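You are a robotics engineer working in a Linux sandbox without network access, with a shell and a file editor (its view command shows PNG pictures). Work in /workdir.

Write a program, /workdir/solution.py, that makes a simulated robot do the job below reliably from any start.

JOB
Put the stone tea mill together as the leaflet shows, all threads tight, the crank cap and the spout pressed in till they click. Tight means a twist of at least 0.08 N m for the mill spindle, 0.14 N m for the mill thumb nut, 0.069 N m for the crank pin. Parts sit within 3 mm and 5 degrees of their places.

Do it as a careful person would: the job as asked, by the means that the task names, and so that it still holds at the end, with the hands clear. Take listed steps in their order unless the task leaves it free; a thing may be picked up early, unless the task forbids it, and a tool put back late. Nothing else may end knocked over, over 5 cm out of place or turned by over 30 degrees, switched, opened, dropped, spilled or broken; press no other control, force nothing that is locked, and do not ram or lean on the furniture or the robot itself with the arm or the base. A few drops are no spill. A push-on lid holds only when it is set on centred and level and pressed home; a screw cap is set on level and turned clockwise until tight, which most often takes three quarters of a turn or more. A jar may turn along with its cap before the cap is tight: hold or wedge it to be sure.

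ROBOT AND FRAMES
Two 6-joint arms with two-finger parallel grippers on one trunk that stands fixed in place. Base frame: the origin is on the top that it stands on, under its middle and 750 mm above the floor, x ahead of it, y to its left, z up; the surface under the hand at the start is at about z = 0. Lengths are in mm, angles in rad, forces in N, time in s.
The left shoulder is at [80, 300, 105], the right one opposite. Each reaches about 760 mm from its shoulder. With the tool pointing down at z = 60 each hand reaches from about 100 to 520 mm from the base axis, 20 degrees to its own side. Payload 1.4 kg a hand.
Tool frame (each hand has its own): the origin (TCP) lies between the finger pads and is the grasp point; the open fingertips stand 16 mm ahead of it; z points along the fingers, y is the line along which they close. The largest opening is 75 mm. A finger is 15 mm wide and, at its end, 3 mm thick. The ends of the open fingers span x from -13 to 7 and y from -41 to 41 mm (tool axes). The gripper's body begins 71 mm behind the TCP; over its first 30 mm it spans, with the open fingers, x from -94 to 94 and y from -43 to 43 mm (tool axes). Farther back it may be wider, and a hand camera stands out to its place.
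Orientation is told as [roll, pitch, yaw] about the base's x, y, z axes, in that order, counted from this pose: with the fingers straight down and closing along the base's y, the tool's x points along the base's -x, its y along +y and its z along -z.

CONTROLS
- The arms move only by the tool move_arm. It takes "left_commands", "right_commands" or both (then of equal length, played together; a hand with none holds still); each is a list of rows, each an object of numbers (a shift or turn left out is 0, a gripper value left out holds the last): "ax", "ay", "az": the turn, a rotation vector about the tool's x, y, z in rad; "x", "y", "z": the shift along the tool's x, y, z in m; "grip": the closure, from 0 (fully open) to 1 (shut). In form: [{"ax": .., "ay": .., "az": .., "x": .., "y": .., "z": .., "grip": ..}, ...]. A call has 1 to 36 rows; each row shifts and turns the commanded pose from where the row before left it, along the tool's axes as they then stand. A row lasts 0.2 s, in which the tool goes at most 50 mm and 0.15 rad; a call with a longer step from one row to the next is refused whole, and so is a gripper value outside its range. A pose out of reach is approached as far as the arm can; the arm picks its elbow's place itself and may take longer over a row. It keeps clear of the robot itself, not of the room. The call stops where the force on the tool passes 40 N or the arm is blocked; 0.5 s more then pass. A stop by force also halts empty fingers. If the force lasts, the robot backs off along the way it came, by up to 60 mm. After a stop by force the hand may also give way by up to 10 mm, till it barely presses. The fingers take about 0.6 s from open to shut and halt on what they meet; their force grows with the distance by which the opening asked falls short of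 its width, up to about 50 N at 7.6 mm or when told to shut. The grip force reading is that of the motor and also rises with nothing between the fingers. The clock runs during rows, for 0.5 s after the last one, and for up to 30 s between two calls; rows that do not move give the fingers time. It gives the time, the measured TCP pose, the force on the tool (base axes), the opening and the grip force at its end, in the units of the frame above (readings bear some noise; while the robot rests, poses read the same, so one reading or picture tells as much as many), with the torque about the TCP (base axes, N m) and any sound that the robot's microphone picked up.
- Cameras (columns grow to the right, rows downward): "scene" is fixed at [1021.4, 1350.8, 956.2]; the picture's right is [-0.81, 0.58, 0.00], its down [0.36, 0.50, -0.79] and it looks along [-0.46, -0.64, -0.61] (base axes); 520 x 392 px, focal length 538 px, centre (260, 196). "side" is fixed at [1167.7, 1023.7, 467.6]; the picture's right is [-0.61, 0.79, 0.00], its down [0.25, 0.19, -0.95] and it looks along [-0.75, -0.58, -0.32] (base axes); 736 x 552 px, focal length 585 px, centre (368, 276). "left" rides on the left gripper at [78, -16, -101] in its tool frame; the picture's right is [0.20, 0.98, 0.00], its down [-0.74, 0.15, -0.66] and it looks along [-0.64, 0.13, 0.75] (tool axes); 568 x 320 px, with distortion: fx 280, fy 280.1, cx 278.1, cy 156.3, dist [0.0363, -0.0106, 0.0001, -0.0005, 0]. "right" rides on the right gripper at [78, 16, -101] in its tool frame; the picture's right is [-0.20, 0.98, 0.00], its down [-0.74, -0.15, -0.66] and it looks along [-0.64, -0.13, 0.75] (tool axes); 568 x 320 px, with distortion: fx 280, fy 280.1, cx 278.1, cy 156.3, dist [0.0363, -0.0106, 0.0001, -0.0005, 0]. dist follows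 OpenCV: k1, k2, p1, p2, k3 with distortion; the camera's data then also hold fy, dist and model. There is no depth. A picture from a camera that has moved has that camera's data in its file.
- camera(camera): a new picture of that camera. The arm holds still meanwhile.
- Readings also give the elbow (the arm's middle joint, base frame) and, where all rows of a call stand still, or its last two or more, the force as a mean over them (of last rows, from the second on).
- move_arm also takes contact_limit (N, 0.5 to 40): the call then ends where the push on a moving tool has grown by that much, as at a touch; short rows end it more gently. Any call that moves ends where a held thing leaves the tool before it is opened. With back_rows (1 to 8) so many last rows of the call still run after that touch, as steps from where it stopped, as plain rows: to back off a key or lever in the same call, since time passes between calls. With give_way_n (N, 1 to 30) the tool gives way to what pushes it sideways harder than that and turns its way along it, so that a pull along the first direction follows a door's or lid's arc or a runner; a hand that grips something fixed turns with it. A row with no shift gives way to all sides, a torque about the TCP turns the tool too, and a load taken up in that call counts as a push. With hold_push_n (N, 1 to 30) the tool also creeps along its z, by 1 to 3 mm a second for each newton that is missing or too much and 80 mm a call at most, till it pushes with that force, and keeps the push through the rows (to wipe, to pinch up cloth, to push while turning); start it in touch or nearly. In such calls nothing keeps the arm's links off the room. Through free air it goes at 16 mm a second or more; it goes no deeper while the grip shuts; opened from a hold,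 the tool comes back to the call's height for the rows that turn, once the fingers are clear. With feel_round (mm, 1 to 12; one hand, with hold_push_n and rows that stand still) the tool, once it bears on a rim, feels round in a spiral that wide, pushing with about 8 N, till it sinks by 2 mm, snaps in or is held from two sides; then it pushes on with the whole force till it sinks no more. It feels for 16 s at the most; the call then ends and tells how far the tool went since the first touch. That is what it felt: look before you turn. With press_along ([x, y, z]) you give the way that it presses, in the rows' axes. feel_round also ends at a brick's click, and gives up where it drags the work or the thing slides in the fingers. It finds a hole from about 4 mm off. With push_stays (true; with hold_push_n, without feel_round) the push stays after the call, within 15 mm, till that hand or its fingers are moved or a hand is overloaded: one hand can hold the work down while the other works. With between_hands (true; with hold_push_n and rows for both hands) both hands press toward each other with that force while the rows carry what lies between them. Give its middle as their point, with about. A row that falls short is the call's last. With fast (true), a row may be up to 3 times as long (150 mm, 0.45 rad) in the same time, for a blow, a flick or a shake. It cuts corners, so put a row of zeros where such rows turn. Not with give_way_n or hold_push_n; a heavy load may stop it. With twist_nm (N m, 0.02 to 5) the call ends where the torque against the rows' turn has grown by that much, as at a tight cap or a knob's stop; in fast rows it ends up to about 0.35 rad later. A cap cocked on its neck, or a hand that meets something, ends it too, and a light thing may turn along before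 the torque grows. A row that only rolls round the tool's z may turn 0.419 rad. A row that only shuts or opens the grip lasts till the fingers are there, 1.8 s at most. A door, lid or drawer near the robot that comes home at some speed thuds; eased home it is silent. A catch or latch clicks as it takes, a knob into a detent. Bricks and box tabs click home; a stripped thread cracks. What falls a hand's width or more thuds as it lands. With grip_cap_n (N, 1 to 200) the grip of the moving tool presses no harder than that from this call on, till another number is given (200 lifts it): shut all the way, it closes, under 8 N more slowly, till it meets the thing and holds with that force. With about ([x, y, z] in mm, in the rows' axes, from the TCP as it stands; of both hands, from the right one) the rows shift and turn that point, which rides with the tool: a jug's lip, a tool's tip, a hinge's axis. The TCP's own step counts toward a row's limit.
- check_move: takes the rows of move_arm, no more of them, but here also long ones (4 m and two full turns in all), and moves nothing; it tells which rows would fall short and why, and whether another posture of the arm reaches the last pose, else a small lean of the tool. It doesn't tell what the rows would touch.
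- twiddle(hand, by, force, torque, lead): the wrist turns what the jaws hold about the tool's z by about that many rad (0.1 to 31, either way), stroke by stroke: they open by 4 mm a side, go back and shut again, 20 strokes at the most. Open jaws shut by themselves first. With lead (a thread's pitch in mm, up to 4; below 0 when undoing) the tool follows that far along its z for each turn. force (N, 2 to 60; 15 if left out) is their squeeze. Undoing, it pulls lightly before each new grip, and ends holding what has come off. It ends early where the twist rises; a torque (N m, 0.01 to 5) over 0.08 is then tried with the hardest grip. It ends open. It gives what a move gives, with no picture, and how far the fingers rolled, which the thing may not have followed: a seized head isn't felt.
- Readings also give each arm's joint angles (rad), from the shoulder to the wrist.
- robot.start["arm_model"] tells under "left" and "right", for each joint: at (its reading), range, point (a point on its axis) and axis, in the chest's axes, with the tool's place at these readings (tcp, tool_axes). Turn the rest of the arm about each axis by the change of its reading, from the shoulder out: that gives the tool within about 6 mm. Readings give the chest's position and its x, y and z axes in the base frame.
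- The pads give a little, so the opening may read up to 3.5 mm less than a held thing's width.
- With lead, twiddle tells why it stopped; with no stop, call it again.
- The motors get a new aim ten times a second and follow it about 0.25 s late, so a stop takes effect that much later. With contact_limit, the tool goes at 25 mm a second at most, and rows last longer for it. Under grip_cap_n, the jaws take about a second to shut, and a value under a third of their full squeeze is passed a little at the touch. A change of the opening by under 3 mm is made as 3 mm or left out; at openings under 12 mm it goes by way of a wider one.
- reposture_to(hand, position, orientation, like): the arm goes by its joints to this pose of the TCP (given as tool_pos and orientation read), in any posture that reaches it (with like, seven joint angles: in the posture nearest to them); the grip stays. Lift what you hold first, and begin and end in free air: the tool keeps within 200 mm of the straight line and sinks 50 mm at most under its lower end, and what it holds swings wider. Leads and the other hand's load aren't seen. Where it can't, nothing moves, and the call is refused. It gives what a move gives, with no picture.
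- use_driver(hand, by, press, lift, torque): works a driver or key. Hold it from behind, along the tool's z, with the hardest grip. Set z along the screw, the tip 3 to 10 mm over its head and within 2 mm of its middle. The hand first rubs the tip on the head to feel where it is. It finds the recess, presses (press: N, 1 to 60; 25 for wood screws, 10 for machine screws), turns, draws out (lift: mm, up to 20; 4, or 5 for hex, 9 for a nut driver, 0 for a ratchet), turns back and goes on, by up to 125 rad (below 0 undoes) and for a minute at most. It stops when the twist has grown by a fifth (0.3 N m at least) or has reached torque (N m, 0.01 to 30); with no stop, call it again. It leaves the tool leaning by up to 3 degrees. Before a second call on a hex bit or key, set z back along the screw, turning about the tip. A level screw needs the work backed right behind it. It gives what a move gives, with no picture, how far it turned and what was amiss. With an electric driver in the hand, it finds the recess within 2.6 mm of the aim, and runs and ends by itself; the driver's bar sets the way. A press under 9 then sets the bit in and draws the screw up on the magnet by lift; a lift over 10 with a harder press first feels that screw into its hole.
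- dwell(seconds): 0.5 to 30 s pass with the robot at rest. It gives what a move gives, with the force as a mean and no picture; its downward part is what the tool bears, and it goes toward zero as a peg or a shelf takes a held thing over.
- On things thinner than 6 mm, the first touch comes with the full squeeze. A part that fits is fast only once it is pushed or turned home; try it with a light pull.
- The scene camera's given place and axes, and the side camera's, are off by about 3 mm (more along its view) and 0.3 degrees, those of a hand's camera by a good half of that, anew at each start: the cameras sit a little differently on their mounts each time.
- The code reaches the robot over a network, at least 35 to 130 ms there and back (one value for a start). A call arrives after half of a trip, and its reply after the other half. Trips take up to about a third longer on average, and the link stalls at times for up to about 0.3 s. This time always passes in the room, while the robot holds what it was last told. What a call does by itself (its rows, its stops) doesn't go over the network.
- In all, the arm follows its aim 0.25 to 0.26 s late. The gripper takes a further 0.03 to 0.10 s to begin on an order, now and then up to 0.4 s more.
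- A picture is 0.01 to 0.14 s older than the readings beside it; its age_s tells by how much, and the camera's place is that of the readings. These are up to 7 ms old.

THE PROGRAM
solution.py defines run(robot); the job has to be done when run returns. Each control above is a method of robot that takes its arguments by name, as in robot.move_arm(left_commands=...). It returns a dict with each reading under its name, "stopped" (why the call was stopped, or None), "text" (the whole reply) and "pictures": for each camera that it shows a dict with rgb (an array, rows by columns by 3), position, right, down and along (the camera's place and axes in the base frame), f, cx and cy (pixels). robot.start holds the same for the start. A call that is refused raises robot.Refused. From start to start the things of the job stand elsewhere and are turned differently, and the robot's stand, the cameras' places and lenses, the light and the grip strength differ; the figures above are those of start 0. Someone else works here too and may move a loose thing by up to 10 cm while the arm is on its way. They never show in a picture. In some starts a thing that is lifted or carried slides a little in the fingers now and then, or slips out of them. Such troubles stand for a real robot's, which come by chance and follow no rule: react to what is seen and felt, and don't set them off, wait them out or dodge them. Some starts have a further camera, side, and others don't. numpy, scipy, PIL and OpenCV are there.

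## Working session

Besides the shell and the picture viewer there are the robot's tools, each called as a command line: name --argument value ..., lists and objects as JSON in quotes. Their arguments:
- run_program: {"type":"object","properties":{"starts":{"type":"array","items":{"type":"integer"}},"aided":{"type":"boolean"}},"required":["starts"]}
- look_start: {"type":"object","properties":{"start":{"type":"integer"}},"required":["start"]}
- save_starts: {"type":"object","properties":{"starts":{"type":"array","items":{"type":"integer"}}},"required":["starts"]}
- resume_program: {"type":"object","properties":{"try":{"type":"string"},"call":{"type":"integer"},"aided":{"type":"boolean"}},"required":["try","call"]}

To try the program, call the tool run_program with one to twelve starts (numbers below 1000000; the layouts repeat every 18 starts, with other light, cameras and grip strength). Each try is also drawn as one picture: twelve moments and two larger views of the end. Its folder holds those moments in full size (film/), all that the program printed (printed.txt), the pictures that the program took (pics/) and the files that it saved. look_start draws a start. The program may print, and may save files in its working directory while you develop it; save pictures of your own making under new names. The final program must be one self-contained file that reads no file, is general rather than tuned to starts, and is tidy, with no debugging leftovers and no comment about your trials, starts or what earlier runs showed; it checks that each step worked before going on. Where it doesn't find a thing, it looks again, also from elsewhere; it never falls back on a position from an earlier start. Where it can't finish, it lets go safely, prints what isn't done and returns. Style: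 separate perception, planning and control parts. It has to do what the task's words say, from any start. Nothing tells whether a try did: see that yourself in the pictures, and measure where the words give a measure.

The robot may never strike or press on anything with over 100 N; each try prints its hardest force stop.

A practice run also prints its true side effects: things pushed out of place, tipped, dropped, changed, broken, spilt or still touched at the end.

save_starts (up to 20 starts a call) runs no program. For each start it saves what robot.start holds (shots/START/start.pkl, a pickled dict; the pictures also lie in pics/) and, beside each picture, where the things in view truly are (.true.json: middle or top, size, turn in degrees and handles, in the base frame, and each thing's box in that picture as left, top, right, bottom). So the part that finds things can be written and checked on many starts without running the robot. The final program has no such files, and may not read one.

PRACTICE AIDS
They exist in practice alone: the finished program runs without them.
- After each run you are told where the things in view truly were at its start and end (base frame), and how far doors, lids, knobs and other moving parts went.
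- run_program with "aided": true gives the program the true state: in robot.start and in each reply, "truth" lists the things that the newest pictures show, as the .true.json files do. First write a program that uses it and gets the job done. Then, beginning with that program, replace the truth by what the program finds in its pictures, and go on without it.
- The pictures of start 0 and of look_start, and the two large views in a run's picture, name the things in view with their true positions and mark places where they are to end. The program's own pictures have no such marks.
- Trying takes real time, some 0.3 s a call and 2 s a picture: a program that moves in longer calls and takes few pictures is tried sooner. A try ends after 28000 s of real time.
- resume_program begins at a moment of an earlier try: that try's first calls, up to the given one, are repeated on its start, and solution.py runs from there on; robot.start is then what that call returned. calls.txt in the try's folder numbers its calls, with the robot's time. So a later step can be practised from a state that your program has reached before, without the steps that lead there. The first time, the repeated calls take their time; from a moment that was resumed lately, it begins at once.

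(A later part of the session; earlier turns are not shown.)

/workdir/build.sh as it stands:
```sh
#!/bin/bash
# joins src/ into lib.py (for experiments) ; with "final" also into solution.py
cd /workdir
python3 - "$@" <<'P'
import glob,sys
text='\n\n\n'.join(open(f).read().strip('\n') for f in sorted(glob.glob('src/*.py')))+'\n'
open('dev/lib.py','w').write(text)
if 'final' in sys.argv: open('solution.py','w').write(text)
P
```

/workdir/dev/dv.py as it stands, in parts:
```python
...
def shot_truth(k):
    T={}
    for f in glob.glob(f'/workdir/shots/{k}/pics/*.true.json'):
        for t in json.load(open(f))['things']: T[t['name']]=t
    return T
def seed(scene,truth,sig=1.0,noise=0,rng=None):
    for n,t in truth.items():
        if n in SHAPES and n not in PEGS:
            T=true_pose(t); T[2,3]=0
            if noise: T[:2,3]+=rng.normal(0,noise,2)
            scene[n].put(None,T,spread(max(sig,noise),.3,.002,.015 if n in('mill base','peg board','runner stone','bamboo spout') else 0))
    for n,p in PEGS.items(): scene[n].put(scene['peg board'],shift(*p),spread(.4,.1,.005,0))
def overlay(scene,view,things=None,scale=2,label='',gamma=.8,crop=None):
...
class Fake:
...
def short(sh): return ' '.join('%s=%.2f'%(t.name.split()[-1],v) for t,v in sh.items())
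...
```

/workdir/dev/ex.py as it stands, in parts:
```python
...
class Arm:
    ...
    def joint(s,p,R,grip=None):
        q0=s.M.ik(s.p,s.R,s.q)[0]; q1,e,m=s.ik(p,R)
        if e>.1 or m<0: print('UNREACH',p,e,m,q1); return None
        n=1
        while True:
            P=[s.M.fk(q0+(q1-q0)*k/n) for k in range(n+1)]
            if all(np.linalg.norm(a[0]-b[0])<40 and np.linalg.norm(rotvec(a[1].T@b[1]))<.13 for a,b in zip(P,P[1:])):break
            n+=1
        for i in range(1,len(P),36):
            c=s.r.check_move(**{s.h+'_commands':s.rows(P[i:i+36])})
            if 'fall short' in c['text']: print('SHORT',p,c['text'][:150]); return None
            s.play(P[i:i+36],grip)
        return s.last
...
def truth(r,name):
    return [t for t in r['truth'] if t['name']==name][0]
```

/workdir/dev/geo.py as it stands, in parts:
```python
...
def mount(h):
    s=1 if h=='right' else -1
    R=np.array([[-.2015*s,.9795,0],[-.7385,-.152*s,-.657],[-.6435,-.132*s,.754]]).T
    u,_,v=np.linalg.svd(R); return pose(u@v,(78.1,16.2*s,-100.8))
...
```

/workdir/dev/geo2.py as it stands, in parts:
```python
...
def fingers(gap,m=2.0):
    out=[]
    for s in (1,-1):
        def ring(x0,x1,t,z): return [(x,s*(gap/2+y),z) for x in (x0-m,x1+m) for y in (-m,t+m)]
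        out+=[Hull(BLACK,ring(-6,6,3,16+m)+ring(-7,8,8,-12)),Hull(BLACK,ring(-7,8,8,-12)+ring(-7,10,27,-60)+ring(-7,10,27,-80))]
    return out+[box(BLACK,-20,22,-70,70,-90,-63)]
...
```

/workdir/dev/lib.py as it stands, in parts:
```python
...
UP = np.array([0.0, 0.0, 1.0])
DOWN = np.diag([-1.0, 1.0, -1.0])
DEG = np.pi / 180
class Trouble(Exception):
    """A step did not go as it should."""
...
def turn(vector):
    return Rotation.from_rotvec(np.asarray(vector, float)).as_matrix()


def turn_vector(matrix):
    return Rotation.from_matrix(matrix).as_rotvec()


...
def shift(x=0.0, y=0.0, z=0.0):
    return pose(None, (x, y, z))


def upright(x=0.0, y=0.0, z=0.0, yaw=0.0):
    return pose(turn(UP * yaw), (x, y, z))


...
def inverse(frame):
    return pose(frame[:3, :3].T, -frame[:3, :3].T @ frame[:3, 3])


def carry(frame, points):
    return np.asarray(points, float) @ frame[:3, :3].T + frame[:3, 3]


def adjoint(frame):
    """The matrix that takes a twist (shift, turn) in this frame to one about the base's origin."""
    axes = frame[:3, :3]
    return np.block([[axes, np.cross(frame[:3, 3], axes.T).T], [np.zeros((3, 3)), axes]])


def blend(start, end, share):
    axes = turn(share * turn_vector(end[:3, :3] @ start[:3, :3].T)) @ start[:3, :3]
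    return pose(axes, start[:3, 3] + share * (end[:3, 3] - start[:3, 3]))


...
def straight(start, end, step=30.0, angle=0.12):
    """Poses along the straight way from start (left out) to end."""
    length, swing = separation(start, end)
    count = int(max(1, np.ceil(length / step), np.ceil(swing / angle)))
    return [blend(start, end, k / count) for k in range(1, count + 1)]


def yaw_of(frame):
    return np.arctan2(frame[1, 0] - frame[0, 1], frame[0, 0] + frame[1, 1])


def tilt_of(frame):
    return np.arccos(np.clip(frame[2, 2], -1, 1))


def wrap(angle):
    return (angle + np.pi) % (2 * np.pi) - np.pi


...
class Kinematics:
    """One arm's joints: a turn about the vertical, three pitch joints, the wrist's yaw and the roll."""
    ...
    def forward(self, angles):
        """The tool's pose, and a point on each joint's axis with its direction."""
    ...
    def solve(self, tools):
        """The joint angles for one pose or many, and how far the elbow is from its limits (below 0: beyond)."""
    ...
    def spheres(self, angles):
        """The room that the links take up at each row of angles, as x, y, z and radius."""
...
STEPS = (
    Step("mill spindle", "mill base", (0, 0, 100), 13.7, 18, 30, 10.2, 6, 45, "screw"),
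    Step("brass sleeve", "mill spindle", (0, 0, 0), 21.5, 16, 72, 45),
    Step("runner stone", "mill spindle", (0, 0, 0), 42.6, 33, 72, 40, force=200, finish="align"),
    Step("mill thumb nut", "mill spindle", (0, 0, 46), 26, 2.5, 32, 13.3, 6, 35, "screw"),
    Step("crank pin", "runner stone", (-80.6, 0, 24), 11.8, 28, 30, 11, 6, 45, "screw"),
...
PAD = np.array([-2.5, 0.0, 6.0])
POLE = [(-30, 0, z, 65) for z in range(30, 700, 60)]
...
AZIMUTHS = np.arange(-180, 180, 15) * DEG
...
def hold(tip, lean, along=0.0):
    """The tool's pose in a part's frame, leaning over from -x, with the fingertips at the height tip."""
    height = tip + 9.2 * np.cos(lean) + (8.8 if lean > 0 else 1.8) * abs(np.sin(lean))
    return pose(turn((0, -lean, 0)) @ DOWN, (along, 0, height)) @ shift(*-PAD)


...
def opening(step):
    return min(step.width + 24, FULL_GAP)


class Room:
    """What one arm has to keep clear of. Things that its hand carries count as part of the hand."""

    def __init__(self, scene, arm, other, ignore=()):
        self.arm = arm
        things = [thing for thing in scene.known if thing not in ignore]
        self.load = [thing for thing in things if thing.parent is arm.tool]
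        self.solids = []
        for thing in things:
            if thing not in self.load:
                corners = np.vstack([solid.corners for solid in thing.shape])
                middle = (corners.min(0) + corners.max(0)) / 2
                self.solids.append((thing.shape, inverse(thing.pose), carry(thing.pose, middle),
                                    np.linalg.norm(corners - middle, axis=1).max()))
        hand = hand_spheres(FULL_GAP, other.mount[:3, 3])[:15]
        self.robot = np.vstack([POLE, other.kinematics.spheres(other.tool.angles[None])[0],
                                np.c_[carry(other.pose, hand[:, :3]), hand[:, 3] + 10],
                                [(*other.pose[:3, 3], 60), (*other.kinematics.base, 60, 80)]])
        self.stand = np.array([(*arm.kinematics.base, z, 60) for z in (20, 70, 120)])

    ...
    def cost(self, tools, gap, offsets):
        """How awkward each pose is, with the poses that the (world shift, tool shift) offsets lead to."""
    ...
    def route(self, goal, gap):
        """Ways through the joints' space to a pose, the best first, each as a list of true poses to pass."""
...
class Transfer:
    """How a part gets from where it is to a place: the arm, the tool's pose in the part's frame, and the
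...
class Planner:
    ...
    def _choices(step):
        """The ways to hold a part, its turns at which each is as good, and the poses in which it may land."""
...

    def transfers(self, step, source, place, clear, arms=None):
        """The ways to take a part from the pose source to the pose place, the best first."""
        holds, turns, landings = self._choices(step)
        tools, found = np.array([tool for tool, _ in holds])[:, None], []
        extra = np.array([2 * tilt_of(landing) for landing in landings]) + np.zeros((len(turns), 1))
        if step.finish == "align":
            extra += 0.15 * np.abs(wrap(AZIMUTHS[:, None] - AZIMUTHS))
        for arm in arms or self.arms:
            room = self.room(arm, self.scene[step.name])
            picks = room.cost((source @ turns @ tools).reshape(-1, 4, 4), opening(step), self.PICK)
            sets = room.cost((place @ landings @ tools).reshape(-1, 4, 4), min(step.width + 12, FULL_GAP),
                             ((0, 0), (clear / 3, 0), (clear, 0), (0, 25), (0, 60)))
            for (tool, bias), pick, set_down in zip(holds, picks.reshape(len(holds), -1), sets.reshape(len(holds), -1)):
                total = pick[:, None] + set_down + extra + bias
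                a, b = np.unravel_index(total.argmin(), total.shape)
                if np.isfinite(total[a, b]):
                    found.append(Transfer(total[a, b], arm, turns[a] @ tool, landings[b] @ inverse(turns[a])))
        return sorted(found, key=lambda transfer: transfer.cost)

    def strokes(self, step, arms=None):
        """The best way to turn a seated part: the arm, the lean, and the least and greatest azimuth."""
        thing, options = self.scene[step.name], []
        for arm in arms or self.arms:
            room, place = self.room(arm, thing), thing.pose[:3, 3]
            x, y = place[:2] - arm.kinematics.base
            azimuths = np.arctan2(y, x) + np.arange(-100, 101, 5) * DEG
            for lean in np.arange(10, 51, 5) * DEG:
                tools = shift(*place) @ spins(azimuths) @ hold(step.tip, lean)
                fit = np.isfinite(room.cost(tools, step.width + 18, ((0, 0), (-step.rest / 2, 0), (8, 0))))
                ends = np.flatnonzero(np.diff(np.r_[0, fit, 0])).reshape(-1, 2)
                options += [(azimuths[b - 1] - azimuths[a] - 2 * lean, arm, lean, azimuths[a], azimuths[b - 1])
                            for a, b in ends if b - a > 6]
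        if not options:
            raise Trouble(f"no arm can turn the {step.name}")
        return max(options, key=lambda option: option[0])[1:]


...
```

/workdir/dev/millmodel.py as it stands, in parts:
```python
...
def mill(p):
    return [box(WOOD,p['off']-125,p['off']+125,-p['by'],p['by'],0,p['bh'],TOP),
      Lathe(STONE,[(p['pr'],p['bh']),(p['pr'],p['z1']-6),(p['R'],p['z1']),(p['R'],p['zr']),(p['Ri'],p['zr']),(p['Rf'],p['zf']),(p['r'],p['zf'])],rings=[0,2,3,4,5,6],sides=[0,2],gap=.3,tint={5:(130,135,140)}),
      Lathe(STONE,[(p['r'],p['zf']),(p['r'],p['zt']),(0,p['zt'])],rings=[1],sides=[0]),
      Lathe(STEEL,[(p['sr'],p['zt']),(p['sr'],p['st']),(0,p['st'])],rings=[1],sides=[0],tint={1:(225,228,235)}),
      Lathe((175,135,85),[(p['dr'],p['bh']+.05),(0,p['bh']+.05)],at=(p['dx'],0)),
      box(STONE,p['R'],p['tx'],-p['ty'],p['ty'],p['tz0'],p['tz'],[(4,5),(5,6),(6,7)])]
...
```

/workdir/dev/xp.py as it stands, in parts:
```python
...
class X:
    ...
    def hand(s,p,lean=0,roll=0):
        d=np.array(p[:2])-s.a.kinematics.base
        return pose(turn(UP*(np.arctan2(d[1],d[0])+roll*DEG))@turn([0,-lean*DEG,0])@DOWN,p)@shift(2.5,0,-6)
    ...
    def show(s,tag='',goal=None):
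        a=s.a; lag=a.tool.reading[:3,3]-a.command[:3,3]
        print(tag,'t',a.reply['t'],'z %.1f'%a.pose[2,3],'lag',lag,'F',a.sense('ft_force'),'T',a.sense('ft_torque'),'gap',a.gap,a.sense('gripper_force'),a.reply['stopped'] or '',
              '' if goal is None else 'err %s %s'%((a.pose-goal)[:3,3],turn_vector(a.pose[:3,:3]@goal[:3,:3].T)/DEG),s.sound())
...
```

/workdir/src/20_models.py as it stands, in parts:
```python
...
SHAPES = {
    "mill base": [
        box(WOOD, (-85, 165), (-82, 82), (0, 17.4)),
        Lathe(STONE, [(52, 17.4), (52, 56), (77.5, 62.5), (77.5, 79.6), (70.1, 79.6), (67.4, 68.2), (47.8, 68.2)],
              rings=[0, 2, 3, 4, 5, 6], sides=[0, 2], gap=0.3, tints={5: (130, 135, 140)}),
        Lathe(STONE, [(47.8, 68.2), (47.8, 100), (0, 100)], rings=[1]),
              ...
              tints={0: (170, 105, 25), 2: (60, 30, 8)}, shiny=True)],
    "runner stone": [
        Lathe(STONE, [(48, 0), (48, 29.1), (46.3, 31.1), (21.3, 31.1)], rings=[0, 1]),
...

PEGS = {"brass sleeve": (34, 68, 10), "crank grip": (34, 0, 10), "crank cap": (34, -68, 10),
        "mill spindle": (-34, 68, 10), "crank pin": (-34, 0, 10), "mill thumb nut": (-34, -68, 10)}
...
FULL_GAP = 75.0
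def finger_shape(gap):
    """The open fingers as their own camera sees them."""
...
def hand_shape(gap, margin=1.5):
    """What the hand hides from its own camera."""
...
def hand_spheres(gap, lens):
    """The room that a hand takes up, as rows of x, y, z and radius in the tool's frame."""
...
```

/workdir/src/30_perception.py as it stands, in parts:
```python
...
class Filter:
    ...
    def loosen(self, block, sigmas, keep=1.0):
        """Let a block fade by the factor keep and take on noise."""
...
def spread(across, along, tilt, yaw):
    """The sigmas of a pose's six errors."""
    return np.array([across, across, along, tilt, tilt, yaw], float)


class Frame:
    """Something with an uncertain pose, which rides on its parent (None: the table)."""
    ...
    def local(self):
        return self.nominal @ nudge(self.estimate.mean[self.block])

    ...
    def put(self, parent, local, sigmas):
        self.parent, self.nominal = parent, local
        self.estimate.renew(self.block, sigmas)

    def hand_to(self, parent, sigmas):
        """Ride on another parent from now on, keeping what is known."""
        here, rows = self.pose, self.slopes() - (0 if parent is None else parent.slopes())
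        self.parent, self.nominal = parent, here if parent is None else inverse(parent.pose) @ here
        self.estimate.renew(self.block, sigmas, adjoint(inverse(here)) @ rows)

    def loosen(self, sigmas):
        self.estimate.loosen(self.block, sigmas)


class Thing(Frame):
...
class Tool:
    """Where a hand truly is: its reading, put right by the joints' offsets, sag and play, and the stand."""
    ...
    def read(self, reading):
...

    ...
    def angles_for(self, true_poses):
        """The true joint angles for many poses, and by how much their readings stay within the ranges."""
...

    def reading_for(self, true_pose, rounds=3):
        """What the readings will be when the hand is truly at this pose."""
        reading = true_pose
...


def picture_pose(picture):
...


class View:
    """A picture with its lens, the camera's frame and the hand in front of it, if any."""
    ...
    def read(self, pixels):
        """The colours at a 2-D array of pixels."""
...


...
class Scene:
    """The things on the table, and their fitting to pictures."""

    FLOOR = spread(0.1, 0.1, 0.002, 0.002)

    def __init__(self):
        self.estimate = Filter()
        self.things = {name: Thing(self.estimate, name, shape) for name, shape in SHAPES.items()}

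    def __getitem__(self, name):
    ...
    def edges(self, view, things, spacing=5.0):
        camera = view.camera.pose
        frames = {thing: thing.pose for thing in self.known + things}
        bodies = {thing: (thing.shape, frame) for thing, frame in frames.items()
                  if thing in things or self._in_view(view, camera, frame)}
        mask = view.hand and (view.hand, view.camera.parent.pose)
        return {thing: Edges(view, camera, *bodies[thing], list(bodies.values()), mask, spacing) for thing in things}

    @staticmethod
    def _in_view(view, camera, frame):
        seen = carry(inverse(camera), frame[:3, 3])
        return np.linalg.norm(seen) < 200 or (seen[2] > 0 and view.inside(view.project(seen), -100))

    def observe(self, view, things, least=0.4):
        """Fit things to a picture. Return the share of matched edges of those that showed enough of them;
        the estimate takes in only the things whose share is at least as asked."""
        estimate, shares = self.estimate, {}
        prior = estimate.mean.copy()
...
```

```bash
cd /workdir && python3 - <<'P'
p='src/30_perception.py'; s=open(p).read()
s=s.replace('''    def loosen(self, sigmas):
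        self.estimate.loosen(self.block, sigmas)
''','''    def loosen(self, sigmas, about=None):
        """Allow for a chance move, along the own axes or those of a frame given in the parent's."""
        root = np.diag(sigmas) if about is None else adjoint(inverse(self.local) @ about) * sigmas
        self.estimate.cov[self.block, self.block] += root @ root.T
''')
s=s.replace('''    @staticmethod
    def _in_view(view, camera, frame):''','''    def in_view(self, view):
        camera = view.camera.pose
        return [thing for thing in self.known if self._in_view(view, camera, thing.pose)]

    @staticmethod
    def _in_view(view, camera, frame):''')
open(p,'w').write(s)

p='src/40_planning.py'; s=open(p).read()
s=s.replace('''        hand = hand_spheres(FULL_GAP, other.mount[:3, 3])[:15]
        self.robot = np.vstack([POLE, other.kinematics.spheres(other.tool.angles[None])[0],
                                np.c_[carry(other.pose, hand[:, :3]), hand[:, 3] + 10],
                                [(*other.pose[:3, 3], 60), (*other.kinematics.base, 60, 80)]])
''','''        hand, parked = hand_spheres(FULL_GAP, other.mount[:3, 3])[:15], rest_pose(other)
        self.robot = np.vstack([POLE, other.kinematics.spheres(other.kinematics.solve(parked[None])[0])[0],
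                                np.c_[carry(parked, hand[:, :3]), hand[:, 3] + 10],
                                [(*parked[:3, 3], 60), (*other.kinematics.base, 60, 80)]])
''')
s=s.replace('''class Room:
    """What one arm has to keep clear of. Things that its hand carries count as part of the hand."""
''','''def arm_pose(arm, heading, radius, height, lean):
    """A tool's pose in the plane of the arm; the heading counts away from the robot's middle."""
    side = np.sign(arm.kinematics.base[1])
    return upright(*arm.kinematics.base, 0, side * heading) @ pose(turn((0, -lean, 0)) @ DOWN, (radius, 0, height))


def rest_pose(arm):
    return arm_pose(arm, 20 * DEG, 290, 330, 50 * DEG)


class Room:
    """What one arm has to keep clear of while the other rests. What it carries counts as part of the hand."""
''')
i=s.index('    def transfers('); j=s.index('    def strokes(')
s=s[:i]+'''    def _landing_costs(self, room, step, tools, clear):
        offsets = ((0, 0), (clear / 3, 0), (clear, 0), (0, 25), (0, 50))
        return room.cost(tools.reshape(-1, 4, 4), min(step.width + 12, FULL_GAP), offsets).reshape(tools.shape[:-2])

    def transfers(self, step, source, place, clear, favourite=None):
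        """The ways to take a part from the pose source to the pose place, the best first."""
        holds, turns, landings = self._choices(step)
        tools, found = np.array([tool for tool, _ in holds])[:, None], []
        extra = np.array([2 * tilt_of(landing) for landing in landings]) + np.zeros((len(turns), 1))
        if step.finish == "align":
            extra += 0.15 * np.abs(wrap(AZIMUTHS[:, None] - AZIMUTHS))
        for arm in self.arms:
            room = self.room(arm, self.scene[step.name])
            picks = room.cost((source @ turns @ tools).reshape(-1, 4, 4), opening(step), self.PICK)
            sets = self._landing_costs(room, step, place @ landings @ tools, clear)
            for (tool, bias), pick, set_down in zip(holds, picks.reshape(len(holds), -1), sets):
                total = pick[:, None] + set_down + extra + bias + 0.5 * (arm is not favourite)
                a, b = np.unravel_index(total.argmin(), total.shape)
                if np.isfinite(total[a, b]):
                    found.append(Transfer(total[a, b], arm, turns[a] @ tool, landings[b] @ inverse(turns[a])))
        return sorted(found, key=lambda transfer: transfer.cost)

'''+s[j:]
s=s.replace('''    def strokes(self, step, arms=None):''','''    def strokes(self, step, favourite=None):''')
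s=s.replace('''        for arm in arms or self.arms:
            room, place = self.room(arm, thing), thing.pose[:3, 3]''','''        for arm in self.arms:
            room, place = self.room(arm, thing), thing.pose[:3, 3]''')
s=s.replace('''                options += [(azimuths[b - 1] - azimuths[a] - 2 * lean, arm, lean, azimuths[a], azimuths[b - 1])
                            for a, b in ends if b - a > 6]''','''                bias = 0.7 * (arm is favourite) - 2 * lean
                options += [(azimuths[b - 1] - azimuths[a] + bias, arm, lean, azimuths[a + 1], azimuths[b - 2])
                            for a, b in ends if b - a > 8]''')
s=s.replace("np.arange(-100, 101, 5) * DEG","np.arange(-95, 96, 5) * DEG")
open(p,'w').write(s)
P
cat > src/50_control.py <<'P'
# ======================================================================================================
# Control
# ======================================================================================================

class Arm:
    """One arm. Goals are true poses; the commands and readings behind them stay in here."""

    def __init__(self, robot, side, scene):
        self.robot, self.side, self.scene = robot, side, scene
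        self.reply = robot.start
        self.kinematics = Kinematics(robot.start, side)
        self.command = self._reading()
        self.tool = Tool(scene.estimate, self.kinematics, self.command)
        self.mount, self.pictures = inverse(self.command) @ picture_pose(robot.start["pictures"][side]), 1
        self.camera = Frame(scene.estimate)
        self.camera.put(self.tool, self.mount, spread(1.5, 1.8, 0.004, 0.004))
        self.fingers = Thing(scene.estimate, "fingers", finger_shape(FULL_GAP))
        self.fingers.put(self.tool, np.eye(4), spread(0.2, 0.3, 0, 0))

    def sense(self, name):
        return np.array(self.reply[f"{self.side}_{name}"], float)

    def _reading(self):
        return pose(Rotation.from_euler("xyz", self.sense("orientation")).as_matrix() @ DOWN, self.sense("tool_pos"))

    @property
    def pose(self):
        return self.tool.pose

    @property
    def gap(self):
        return float(self.sense("finger_gap"))

    @property
    def clicked(self):
        return "click" in self.reply["text"]

    def view(self):
        picture = self.robot.camera(camera=self.side)["pictures"][self.side]
        self.pictures += 1
        self.mount = blend(self.mount, inverse(self._reading()) @ picture_pose(picture), 1 / self.pictures)
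        self.tool.read(picture_pose(picture) @ inverse(self.mount))
        return View(picture, self.camera, hand_shape(self.gap))

    def _rows(self, commands):
        rows = []
        for before, after in zip([self.command] + commands, commands):
            step = inverse(before) @ after
            values = np.r_[step[:3, 3] / 1000, turn_vector(step[:3, :3])]
            rows.append(dict(zip(("x", "y", "z", "ax", "ay", "az"), values.tolist())))
        return rows

    def attempt(self, commands, gaps=None, **options):
        """Send commanded poses, with finger openings by row number. Return why it stopped early, or None."""
        for first in range(0, len(commands), 36):
            batch = commands[first:first + 36]
            rows = self._rows(batch)
            for number, gap in (gaps or {}).items():
                if first <= number < first + 36:
                    rows[number - first]["grip"] = float(np.clip(1 - gap / FULL_GAP, 0, 1))
            self.reply = self.robot.move_arm(**{f"{self.side}_commands": rows}, **options)
            self.tool.read(self._reading())
            self.command = batch[-1]
            if self.reply["stopped"] or "out of reach" in self.reply["text"]:
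                self.command = self.tool.reading
                return self.reply["stopped"] or "out of reach"
        return None

    def play(self, commands, gaps=None, **options):
        why = self.attempt(commands, gaps, **options)
        if why:
            raise Trouble(f"the {self.side} arm stopped: {why}")

    def allows(self, commands):
        """Whether the robot would follow these commands all the way."""
        some = [commands[k] for k in np.unique(np.linspace(0, len(commands) - 1, 30).round().astype(int))]
        try:
            return "fall short" not in self.robot.check_move(**{f"{self.side}_commands": self._rows(some)})["text"]
        except self.robot.Refused:
            return True

    def open(self, gap):
        self.play([self.command], {0: gap})

    def close(self, force):
        self.play([self.command], {0: 0.0}, grip_cap_n=force)

    def joint_path(self, stops):
        """Commands that pass the true poses, with the joints turning evenly in between."""
        angles = self.kinematics.solve(np.array([self.command] + [self.tool.reading_for(stop) for stop in stops]))[0]
        commands = []
        for a, b in zip(angles, angles[1:]):
            count = int(np.ceil(np.abs(b - a).max() / 0.14))
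            while count:
                shares = np.r_[0, np.arange(count + 1) + 0.5, count + 1] / (count + 1)
                poses = [self.kinematics.forward(a + share * (b - a))[0] for share in shares]
                excess = max(max(length / 42, swing / 0.13) for length, swing in map(separation, poses, poses[1:]))
                if excess <= 1:
                    commands += poses[1:] if np.abs(b - a).max() > 0.005 else []
                    break
                count = int(np.ceil(count * excess))
        return commands or [self.command]

    def command_for(self, goal):
        """The command that brings the hand to a true pose, if the arm lags behind it as it does now."""
        reading, wanted = self.tool.reading, self.tool.reading_for(goal)
        return pose(wanted[:3, :3] @ reading[:3, :3].T @ self.command[:3, :3],
                    self.command[:3, 3] + wanted[:3, 3] - reading[:3, 3])

    def go(self, goal, step=20.0, **options):
        """Move straight to a pose."""
        self.play(straight(self.command, self.command_for(goal), step), **options)

    def slide(self, offset, step=10.0, **options):
        self.play(straight(self.command, shift(*offset) @ self.command, step), **options)

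    def settle(self, goal, point, across, along, tries=4):
        """Nudge the hand until a point of the tool is where it would be at the goal."""
        for _ in range(tries):
            miss = carry(goal, point) - carry(self.pose, point)
            if np.hypot(*miss[:2]) < across and abs(miss[2]) < along:
                break
            self.slide(miss * (1, 1, abs(miss[2]) > along / 2))
P
cat > src/60_job.py <<'P'
# ======================================================================================================
# The job
# ======================================================================================================

class Job:
    GOOD = 0.5
    GRIP_PLAY = np.array([1.5, 0.15, 1.5, 0.004, 0.04, 0.004])

    def __init__(self, robot):
        self.robot, self.scene = robot, Scene()
        self.arms = [Arm(robot, side, self.scene) for side in ("left", "right")]
        self.planner = Planner(self.scene, self.arms)
        self.mill = self.scene["mill base"]
        self.active = None

    @property
    def favourite(self):
        return self.arms[int(self.mill.pose[1, 3] < 0)]

    # ---- looking -------------------------------------------------------------------------------------

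    def calibrate(self, arm, view):
        """Fit the open fingers, which tells where the camera sits on the hand."""
        hand, view.hand, arm.fingers.shape = view.hand, None, finger_shape(arm.gap)
        self.scene.observe(view, [arm.fingers], 0.55)
        view.hand = hand

    def allow_for_chance(self, thing, scale):
        if isinstance(thing.parent, Tool):
            thing.loosen(scale * self.GRIP_PLAY, shift(*PAD))
        else:
            thing.loosen(scale * spread(0.7, 0.03, 0, 0.005 * (thing.name in TURNED)))

    def look(self, arm, *needed):
        """Take a picture and fit all that it shows; the needed things have to be found in it."""
        view = arm.view()
        for thing in needed:
            self.allow_for_chance(thing, 1)
        shares = self.scene.observe(view, self.scene.in_view(view))
        for thing in needed:
            if shares.get(thing, 1) < self.GOOD:
                self.allow_for_chance(thing, 5)
                if self.scene.observe(view, [thing], self.GOOD).get(thing, 0) < self.GOOD:
                    raise Trouble(f"the {thing.name} isn't where it was")
        return view

    # ---- moving about --------------------------------------------------------------------------------

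    def travel(self, arm, goal, gap=None):
        if self.active not in (None, arm):
            self.park()
        self.active = arm
        for stops in itertools.islice(self.planner.room(arm).route(goal, max(gap or 0, arm.gap)), 5):
            commands = arm.joint_path(stops)
            if arm.allows(commands):
                return arm.play(commands, gap and {0: gap})
        raise Trouble(f"the {arm.side} arm has no clear way")

    def park(self):
        if self.active:
            self.travel(self.active, rest_pose(self.active))
        self.active = None

    def reach_for(self, arm, thing, grasp, gap):
        """Bring the open hand round a thing; grasp is the tool's pose in the thing's frame."""
        self.travel(arm, thing.pose @ grasp @ shift(z=-70), gap)
        self.calibrate(arm, self.look(arm, thing))
        arm.go(thing.pose @ grasp @ shift(z=-28))
        self.look(arm, thing)
        arm.go(thing.pose @ grasp @ shift(z=-6))
        arm.go(thing.pose @ grasp)
        arm.settle(thing.pose @ grasp, PAD, 1.0, 1.0)

    def let_go(self, arm, step):
        arm.open(min(step.width + 14, FULL_GAP))
        arm.tool.load = 0.0
        arm.go(arm.pose @ shift(z=-50), 15)

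    # ---- the steps -----------------------------------------------------------------------------------

    def place_of(self, step):
        place = self.scene[step.host].pose @ shift(*step.seat)
        return upright(*place[:3, 3], yaw_of(self.mill.pose))

    def pick(self, step, transfer):
        arm, thing = transfer.arm, self.scene[step.name]
        self.reach_for(arm, thing, transfer.grasp, opening(step))
        arm.close(step.force)
        if abs(arm.gap + 1 - step.width) > 4:
            raise Trouble(f"the fingers missed the {thing.name}")
        support = thing.parent
        thing.hand_to(arm.tool, spread(1.0, 0.3, 0.01, 0.02 * (thing.name in TURNED)))
        if support:
            support.loosen(spread(1.5, 0, 0, 0.02))
        arm.tool.load = float(thing.name == "runner stone")
        arm.slide(16 * UP, 4)
        arm.go(shift(z=16) @ arm.pose)
        self.look(arm, thing)

    def set_on(self, step, arm, landing):
        thing, host = self.scene[step.name], self.scene[step.host]

        def goal(height):
            return shift(z=height) @ self.place_of(step) @ landing @ inverse(thing.local)

        def line_up(height, tolerance):
            arm.go(goal(height))
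            arm.settle(goal(height), thing.local[:3, 3], tolerance, 1.5)

        def height():
            return (thing.pose - self.place_of(step) @ landing)[2, 3]

        self.travel(arm, goal(step.clear))
        self.look(arm, thing, self.mill)
        if step.clear > step.mouth + 20:
            line_up(step.clear - 6, 1.5)
        line_up(step.mouth + 6, 1.0)
        for attempt in range(4):
            self.look(arm, thing)
            line_up(step.mouth + 3, 0.5)
            arm.slide((step.mouth - 8 - height()) * UP, 3)
            if height() > step.mouth - 2.2 and attempt:
                arm.attempt([arm.command] * 2, hold_push_n=8, feel_round=4,
                            press_along=(-UP @ arm.command[:3, :3]).tolist())
                arm.command = arm.tool.reading
            if height() < step.mouth - 2.2:
                break
            line_up(step.mouth + 6, 1.0)
        else:
            raise Trouble(f"the {thing.name} doesn't go on the {host.name}")
        if height() > step.rest + 1:
            arm.slide((step.rest - 2 - height()) * UP, 6)
        thing.hand_to(host, spread(0.7, 1.5, 0.015, 0.01 * (thing.name in TURNED)))

    def misfit(self, step):
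        """How far a part lies beside its seat and above it, and how much it tilts."""
        here = inverse(self.place_of(step)) @ self.scene[step.name].pose
        return np.hypot(*here[:2, 3]), here[2, 3], tilt_of(here)

    def arc(self, arm, step, lean, start, end, angle=0.14):
        """Commands that swing the hand round a part's axis, sinking with its thread."""
        place, lag = self.scene[step.name].pose[:3, 3], (arm.command - arm.tool.reading)[:3, 3]
        azimuths = np.linspace(start, end, 1 + int(np.ceil(abs(end - start) / angle)))[1:]
        return [shift(0, 0, lag[2]) @ arm.tool.reading_for(upright(*place, azimuth) @ hold(step.tip, lean))
                for azimuth in azimuths]

    def screw(self, step):
        thing = self.scene[step.name]
        arm, lean, low, high = self.planner.strokes(step, self.favourite)
        gap = step.width + 18

        def tool(azimuth):
            return upright(*thing.pose[:3, 3], azimuth) @ hold(step.tip, lean)

        def azimuth():
            return low + wrap(yaw_of(arm.pose @ inverse(hold(step.tip, lean))) - low + 0.5) - 0.5

        self.reach_for(arm, thing, inverse(thing.pose) @ tool((low + high) / 2), gap)
        start, firm = (low + high) / 2, 0
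        for count in range(45):
            end = max(low, start - 0.45) if firm else low
            arm.close(step.force)
            why = arm.attempt(straight(arm.command, arm.command) + self.arc(arm, step, lean, start, end),
                              **({} if firm else dict(twist_nm=0.12)))
            twist, turned = arm.sense("ft_torque")[2], start - azimuth()
            firm = firm + 1 if why or twist > 0.13 else 0
            if not firm:
                thing.nominal = shift(z=-turned / (2 * np.pi)) @ thing.nominal
            if count % 4 == 0 or firm:
                thing.loosen(spread(0.3, 0.5, 0.005, 0))
                self.look(arm, *([self.scene[step.host]] * (step.host == "runner stone")))
            if firm >= 3:
                return self.let_go(arm, step)
            arm.open(gap)
            start = min(high, azimuth() + 0.45) if firm else high
            arm.play(straight(arm.command, arm.command_for(tool(azimuth())))
                     + self.arc(arm, step, lean, azimuth(), start, 0.25), fast=True)
            arm.settle(tool(start), PAD, 1.5, 1.2, 2)
        raise Trouble(f"the {thing.name} doesn't get tight")

    def align(self, step):
        """Turn the runner by its hub until the crank points away from the spout."""
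        thing = self.scene[step.name]
        for _ in range(6):
            miss = wrap(yaw_of(self.mill.pose) - yaw_of(thing.pose))
            if abs(miss) < 2.5 * DEG:
                return
            arm, lean, low, high = self.planner.strokes(step, self.favourite)
            swing = np.clip(miss, low - high, high - low)
            start = (low + high - swing) / 2
            grasp = inverse(thing.pose) @ upright(*thing.pose[:3, 3], start) @ hold(step.tip, lean)
            self.reach_for(arm, thing, grasp, opening(step))
            arm.close(25)
            arm.play(self.arc(arm, step, lean, start, start + swing))
            thing.put(thing.parent, thing.local @ upright(yaw=swing), spread(0.4, 0.3, 0.004, 0.05))
            self.let_go(arm, step)
            self.look(arm, thing)
        raise Trouble("the crank doesn't turn")

    def press(self, step, arm):
        for _ in range(12):
            why = arm.attempt(straight(arm.command, shift(z=-5) @ arm.command, 3))
            if arm.clicked or why:
                break
        arm.play(straight(arm.command, arm.tool.reading, 10))

    def fit(self, step):
        thing = self.scene[step.name]
        transfers = self.planner.transfers(step, thing.pose, self.place_of(step), step.clear, self.favourite)
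        if not transfers:
            raise Trouble(f"no arm can bring the {thing.name} to its place")
        arm = transfers[0].arm
        self.pick(step, transfers[0])
        self.set_on(step, arm, transfers[0].landing)
        if step.finish == "press":
            self.press(step, arm)
        self.let_go(arm, step)
        self.look(arm, thing)
        if step.finish == "screw":
            self.screw(step)
        if step.finish == "align":
            self.align(step)

    def rise(self):
        for arm in self.arms:
            arm.play(straight(arm.command, rest_pose(arm)))
P
python3 - <<'P'
p='/workdir/src/20_models.py'; s=open(p).read()
s=s.replace('''PEGS = {''','''TURNED = ("mill base", "peg board", "runner stone", "bamboo spout")
PEGS = {''')
open(p,'w').write(s)
P
cat > dev/harness.py <<'P'
"""dev harness: logging, overlays, state saving around lib.Job"""
from dv import *
import lib,traceback,copy
class Spy:
    def __init__(s,r,n=0): s.r=r; s.start=r.start; s.Refused=r.Refused; s.truth={}; s.n=n; s.t=r.start['t']; s.note(r.start)
    def note(s,rep):
        s.t=rep.get('t',s.t)
        for t in rep.get('truth') or []: s.truth[t['name']]=t
    def __getattr__(s,n):
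        f=getattr(s.r,n)
        def call(**kw):
            s.n+=1; rep=f(**kw); s.note(rep)
            if n=='check_move' and 'fall short' in rep['text']: log('   CHECK',rep['text'][:300].replace('\n',' | '))
            return rep
        return call
LOG=None; G={}
def log(*a,show=False):
    global LOG
    if LOG is None: LOG=open('log.txt','a')
    print(*a,file=LOG,flush=True)
    if show: print(*a)
def caller(depth=2):
    names=[f.name for f in traceback.extract_stack()[:-depth] if f.filename.endswith('lib.py') and f.name not in('play','attempt','fit','run')]
    return '.'.join(names[-2:])
def f1(v,n=1): return '('+','.join('%.*f'%(n,x) for x in v)+')'
_attempt=Arm.attempt
def attempt(a,commands,gaps=None,**o):
    why=_attempt(a,commands,gaps,**o); r=a.reply; job=G['job']; lag=a.tool.reading[:3,3]-commands[-1][:3,3]
    extra=[l for l in r['text'].split('\n') if not re.match(r'(t|left_\w+( angles)?|right_\w+( angles)?|chest \w+):|(left|right) joints allow',l) and l.strip()]
    rel=''
    st=G.get('step')
    if st and job.scene[st.name].known and job.scene[st.host].known:
        th=job.scene[st.name]; D=inverse(job.place_of(st))@th.pose
        if th.parent is a.tool and np.abs(D[:2,3]).max()<20: rel=' rel'+f1(D[:3,3])+f1(D[:2,2]/DEG)
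    log('%4d %6.1f %s %-20s n%-2d p%s lag%s F%s Tz%.2f g%.1f/%.0f%s %s %s'%(a.robot.n,r['t'],a.side[0],caller(),len(commands),f1(a.pose[:3,3],0),f1(lag),f1(a.sense('ft_force'),0),a.sense('ft_torque')[2],a.gap,a.sense('gripper_force'),rel,why or '',' | '.join(extra)[:260]))
    return why
Arm.attempt=attempt
_observe=Scene.observe
def observe(sc,view,things,least=.4):
    t0=time.process_time(); P={t:t.pose for t in things}; C=view.camera.pose
    sh=_observe(sc,view,things,least); job=G['job']; n=job.robot.n
    if things and things[0].name=='fingers':
        if sh and min(sh.values())<.55: log('        fingers',short(sh))
        return sh
    moved=' '.join('%s%s'%(t.name.split()[-1],f1((t.pose-P[t])[:3,3])) for t in things if np.abs((t.pose-P[t])[:3,3]).max()>1.5)
    log('%4d        look %-16s cam%s %s %s cpu%.1f'%(n,caller(),f1((view.camera.pose-C)[:3,3]),short(sh),moved,time.process_time()-t0))
    G['last']=(n,view,things)
    if G.get('draw',True):
        os.makedirs('v',exist_ok=True)
        cv2.imwrite(f'v/{n:04d}.jpg',overlay(sc,view,things,label=f'{n} {caller()}'))
    if G.get('dump',True):
        os.makedirs('d',exist_ok=True); pickle.dump((sc,view),open(f'd/{n:04d}.pkl','wb'))
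    return sh
Scene.observe=observe
def start_number(): return int(re.search(r'start(\d+)',os.getcwd()).group(1))
def save(job,name):
    r=job.robot; job.robot=None; reps=[a.reply for a in job.arms]
    for a in job.arms: a.robot=None; a.reply={k:v for k,v in a.reply.items() if k!='pictures'}
    pickle.dump((r.n,job),open(f'{name}.state','wb'))
    job.robot=r
    for a,rep in zip(job.arms,reps): a.robot=r; a.reply=rep
    log('SAVED',name,'call',r.n,'t',r.t)
def load(robot,path):
    n,job=pickle.load(open(path,'rb')); job.robot=Spy(robot,n)
    for a in job.arms: a.robot=job.robot
    for t in job.scene.things.values(): t.shape=SHAPES.get(t.name.rstrip(' 0123456789'),t.shape)
    G['job']=job; return job
def fresh(robot,seeded=True):
    job=G['job']=Job(Spy(robot))
    if seeded: seed(job.scene,shot_truth(start_number()%18),2.0)
    return job
def report(job,st):
    th=job.scene[st.name]; D=inverse(job.mill.pose)@th.pose; t=job.robot.truth.get(st.name)
    log('DONE %s call %d t %.0f in mill %s tilt %.1f yaw %.0f misfit %s | truth %s'%(st.name,job.robot.n,job.robot.t,f1(D[:3,3]),tilt_of(D)/DEG,yaw_of(D)/DEG,f1(np.array(job.misfit(st))*(1,1,1/DEG)),t and (t['centre'],t['tilt'],t['yaw'])),show=True)
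def steps(job,which):
    for k in which:
        st=G['step']=STEPS[k]; log('=====',k,st.name)
        try: job.fit(st)
        except Trouble as e:
            log('TROUBLE',st.name,e,'call',job.robot.n,show=True); save(job,'trouble'); return False
        report(job,st); save(job,f's{k}')
    return True
P
cat > solution.py <<'P'
import sys; sys.path.insert(0,'/workdir/dev')
from harness import *
def run(robot):
    job=fresh(robot); job.rise(); k=start_number()
    if k==0: steps(job,[1,2,7,8,9,10])
    if k==7: steps(job,[11])
    if k==1: steps(job,[9,10])
P
./build.sh; python3 - <<'P'
import sys; sys.path.insert(0,'/workdir/dev')
from dv import *
r=Fake(0); sc=Scene(); a=Arm(r,'left',sc); 
print(a.kinematics.solve(rest_pose(a)),[a.tool.angles_for(T[None])[1].round(2) for T in straight(a.command,rest_pose(a))])
P
```

```text
(array([-0.35, -0.31,  1.42,  1.15,  1.57,  0.  ]), np.float64(1.8633554031524144)) [array([0.16]), array([0.19]), array([0.22]), array([0.24]), array([0.26]), array([0.29]), array([0.32]), array([0.35]), array([0.38])]
```

```bash
cd /workdir && cat > solution.py <<'P'
import sys; sys.path.insert(0,'/workdir/dev')
from harness import *
def run(robot):
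    job=fresh(robot); job.rise(); k=start_number()
    if k==0: steps(job,[0,1,2])
    if k==7: steps(job,[9,10,11])
    if k==1: steps(job,[7,8,9,10])
P
```

```text
(no output)
```

run_program --starts '[0,7,1]' --aided true

```text
start 0: the program ran to its end; ended at 244 s after 155 calls; force stops 0; side effects: none; picture: runs/011_start0/film.png
truly, at the start (base frame, mm): mill base middle [278.0, 500.0, 55.0], turned 89.0 degrees; brass sleeve middle [271.0, 318.0, 30.0], turned 93.0 degrees; runner stone middle [468.0, 688.0, 23.0], turned -112.0 degrees; crank grip middle [339.0, 321.0, 32.0], turned 93.0 degrees; copper hopper middle [117.0, 558.0, 25.0], turned 119.0 degrees; hopper lid middle [203.0, 826.0, 17.0], turned 74.0 degrees; powder bowl middle [517.0, 156.0, 17.0], turned 88.0 degrees; powder sieve middle [415.0, 155.0, 9.0], turned 69.0 degrees; mill spindle middle [275.0, 250.0, 40.0], turned 93.0 degrees; mill thumb nut middle [410.0, 256.0, 18.0], turned 93.0 degrees; crank pin middle [343.0, 253.0, 43.0], turned 93.0 degrees; crank cap middle [407.0, 324.0, 18.0], turned 93.0 degrees; bamboo spout middle [462.0, 421.0, 9.0], turned 103.0 degrees; paper cup middle [388.0, -293.0, 73.0], turned 101.0 degrees; peg board middle [341.0, 287.0, 10.0], turned 93.0 degrees; paper cup middle [397.0, -53.0, 73.0], turned 102.0 degrees
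truly, at the end (base frame, mm): mill base middle [278.0, 500.0, 55.0], turned 89.0 degrees; brass sleeve middle [277.0, 460.0, 120.0], turned 88.0 degrees; runner stone middle [299.0, 466.0, 123.0], turned -166.0 degrees; crank grip middle [339.0, 321.0, 32.0], turned 93.0 degrees; copper hopper middle [117.0, 558.0, 25.0], turned 119.0 degrees; hopper lid middle [203.0, 826.0, 17.0], turned 74.0 degrees; powder bowl middle [517.0, 156.0, 17.0], turned 88.0 degrees; powder sieve middle [415.0, 155.0, 9.0], turned 69.0 degrees; mill spindle middle [277.0, 460.0, 130.0], turned 119.0 degrees; mill thumb nut middle [410.0, 256.0, 18.0], turned 93.0 degrees; crank pin middle [342.0, 253.0, 43.0], turned 93.0 degrees; crank cap middle [407.0, 324.0, 18.0], turned 93.0 degrees; bamboo spout middle [462.0, 421.0, 9.0], turned 103.0 degrees; peg board middle [340.0, 287.0, 10.0], turned 93.0 degrees; paper cup middle [388.0, -293.0, 73.0], turned 101.0 degrees; leaflet middle [-59.0, 641.0, 133.0], turned 89.0 degrees
DONE mill spindle call 102 t 191 in mill (0.2,0.2,100.2) tilt 0.4 yaw 30 misfit (0.3,0.2,0.5) | truth ([277.0, 460.0, 130.0], 0, 119.0)
DONE brass sleeve call 126 t 218 in mill (-0.1,0.3,100.9) tilt 2.3 yaw -0 misfit (0.2,0.5,2.3) | truth ([277.0, 460.0, 120.0], 0, 88.0)
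TROUBLE runner stone the left arm has no clear way call 155

start 7: the program ran to its end; ended at 24 s after 16 calls; force stops 0; side effects: mill bowl is still touched; picture: runs/011_start7/film.png
truly, at the start (base frame, mm): mill base middle [299.0, -403.0, 55.0], turned -93.0 degrees; brass sleeve middle [330.0, -189.0, 30.0], turned -90.0 degrees; runner stone middle [246.0, -647.0, 23.0], turned 88.0 degrees; crank grip middle [262.0, -189.0, 32.0], turned -90.0 degrees; copper hopper middle [503.0, -525.0, 25.0], turned -76.0 degrees; hopper lid middle [445.0, -619.0, 17.0], turned -124.0 degrees; powder bowl middle [199.0, -43.0, 17.0], turned -92.0 degrees; powder sieve middle [281.0, -29.0, 9.0], turned -95.0 degrees; mill spindle middle [330.0, -121.0, 40.0], turned -90.0 degrees; mill thumb nut middle [194.0, -121.0, 18.0], turned -90.0 degrees; crank pin middle [262.0, -121.0, 43.0], turned -90.0 degrees; crank cap middle [194.0, -189.0, 18.0], turned -90.0 degrees; bamboo spout middle [152.0, -475.0, 9.0], turned -64.0 degrees; paper cup middle [212.0, 392.0, 73.0], turned -80.0 degrees; peg board middle [262.0, -155.0, 10.0], turned -90.0 degrees; paper cup middle [203.0, 153.0, 73.0], turned -78.0 degrees
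truly, at the end (base frame, mm): mill base middle [299.0, -403.0, 55.0], turned -93.0 degrees; runner stone middle [246.0, -647.0, 23.0], turned 88.0 degrees; crank grip middle [262.0, -189.0, 32.0], turned -90.0 degrees; copper hopper middle [503.0, -525.0, 25.0], turned -76.0 degrees; hopper lid middle [445.0, -619.0, 17.0], turned -124.0 degrees; powder bowl middle [296.0, -484.0, 97.0], turned 135.0 degrees; powder sieve middle [281.0, -29.0, 9.0], turned -95.0 degrees; mill spindle middle [330.0, -121.0, 40.0], turned -90.0 degrees; mill thumb nut middle [194.0, -121.0, 18.0], turned -90.0 degrees; crank pin middle [262.0, -121.0, 43.0], turned -90.0 degrees; crank cap middle [194.0, -189.0, 18.0], turned -90.0 degrees; bamboo spout middle [152.0, -475.0, 9.0], turned -64.0 degrees; paper cup middle [212.0, 392.0, 73.0], turned -80.0 degrees; peg board middle [262.0, -155.0, 10.0], turned -90.0 degrees; paper cup middle [203.0, 153.0, 73.0], turned -78.0 degrees; leaflet middle [704.0, -436.0, 133.0], turned -91.0 degrees
TROUBLE powder bowl the powder bowl isn't where it was call 16

start 1: the program ran to its end; ended at 120 s after 102 calls; force stops 0; side effects: none; picture: runs/011_start1/film.png
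truly, at the start (base frame, mm): mill base middle [315.0, -73.0, 55.0], turned -93.0 degrees; brass sleeve middle [320.0, 112.0, 30.0], turned -89.0 degrees; runner stone middle [229.0, -313.0, 23.0], turned 96.0 degrees; crank grip middle [252.0, 111.0, 32.0], turned -89.0 degrees; copper hopper middle [506.0, -213.0, 25.0], turned -112.0 degrees; hopper lid middle [441.0, -339.0, 17.0], turned -107.0 degrees; powder bowl middle [75.0, 122.0, 17.0], turned -107.0 degrees; powder sieve middle [169.0, 262.0, 9.0], turned -106.0 degrees; mill spindle middle [319.0, 180.0, 40.0], turned -89.0 degrees; mill thumb nut middle [183.0, 177.0, 18.0], turned -89.0 degrees; crank pin middle [251.0, 179.0, 43.0], turned -89.0 degrees; crank cap middle [184.0, 109.0, 18.0], turned -89.0 degrees; bamboo spout middle [178.0, -129.0, 9.0], turned -115.0 degrees; peg board middle [251.0, 145.0, 10.0], turned -89.0 degrees; paper cup middle [203.0, 453.0, 73.0], turned -78.0 degrees; leaflet middle [665.0, -126.0, 133.0], turned -89.0 degrees
truly, at the end (base frame, mm): mill base middle [315.0, -73.0, 55.0], turned -93.0 degrees; brass sleeve middle [320.0, 112.0, 30.0], turned -89.0 degrees; runner stone middle [229.0, -313.0, 23.0], turned 96.0 degrees; crank grip middle [252.0, 111.0, 32.0], turned -89.0 degrees; copper hopper middle [227.0, -291.0, 57.0], turned -138.0 degrees; hopper lid middle [228.0, -292.0, 92.0], turned -123.0 degrees; powder bowl middle [313.0, -156.0, 33.0], turned -148.0 degrees; powder sieve middle [169.0, 262.0, 9.0], turned -106.0 degrees; mill spindle middle [319.0, 180.0, 40.0], turned -89.0 degrees; mill thumb nut middle [183.0, 177.0, 18.0], turned -89.0 degrees; crank pin middle [251.0, 179.0, 43.0], turned -89.0 degrees; crank cap middle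 [184.0, 109.0, 18.0], turned -89.0 degrees; bamboo spout middle [178.0, -129.0, 9.0], turned -115.0 degrees; paper cup middle [203.0, 453.0, 73.0], turned -78.0 degrees; peg board middle [251.0, 145.0, 10.0], turned -89.0 degrees; leaflet middle [665.0, -126.0, 133.0], turned -89.0 degrees
DONE copper hopper call 35 t 35 in mill (261.6,-77.5,31.6) tilt 0.3 yaw -45 misfit (1.1,0.5,0.3) | truth ([227.0, -291.0, 57.0], 0, -138.0)
DONE hopper lid call 62 t 60 in mill (262.3,-77.0,78.0) tilt 1.1 yaw -30 misfit (0.3,2.6,1.1) | truth ([228.0, -292.0, 92.0], 0, -123.0)
TROUBLE powder bowl the powder bowl isn't where it was call 102
```

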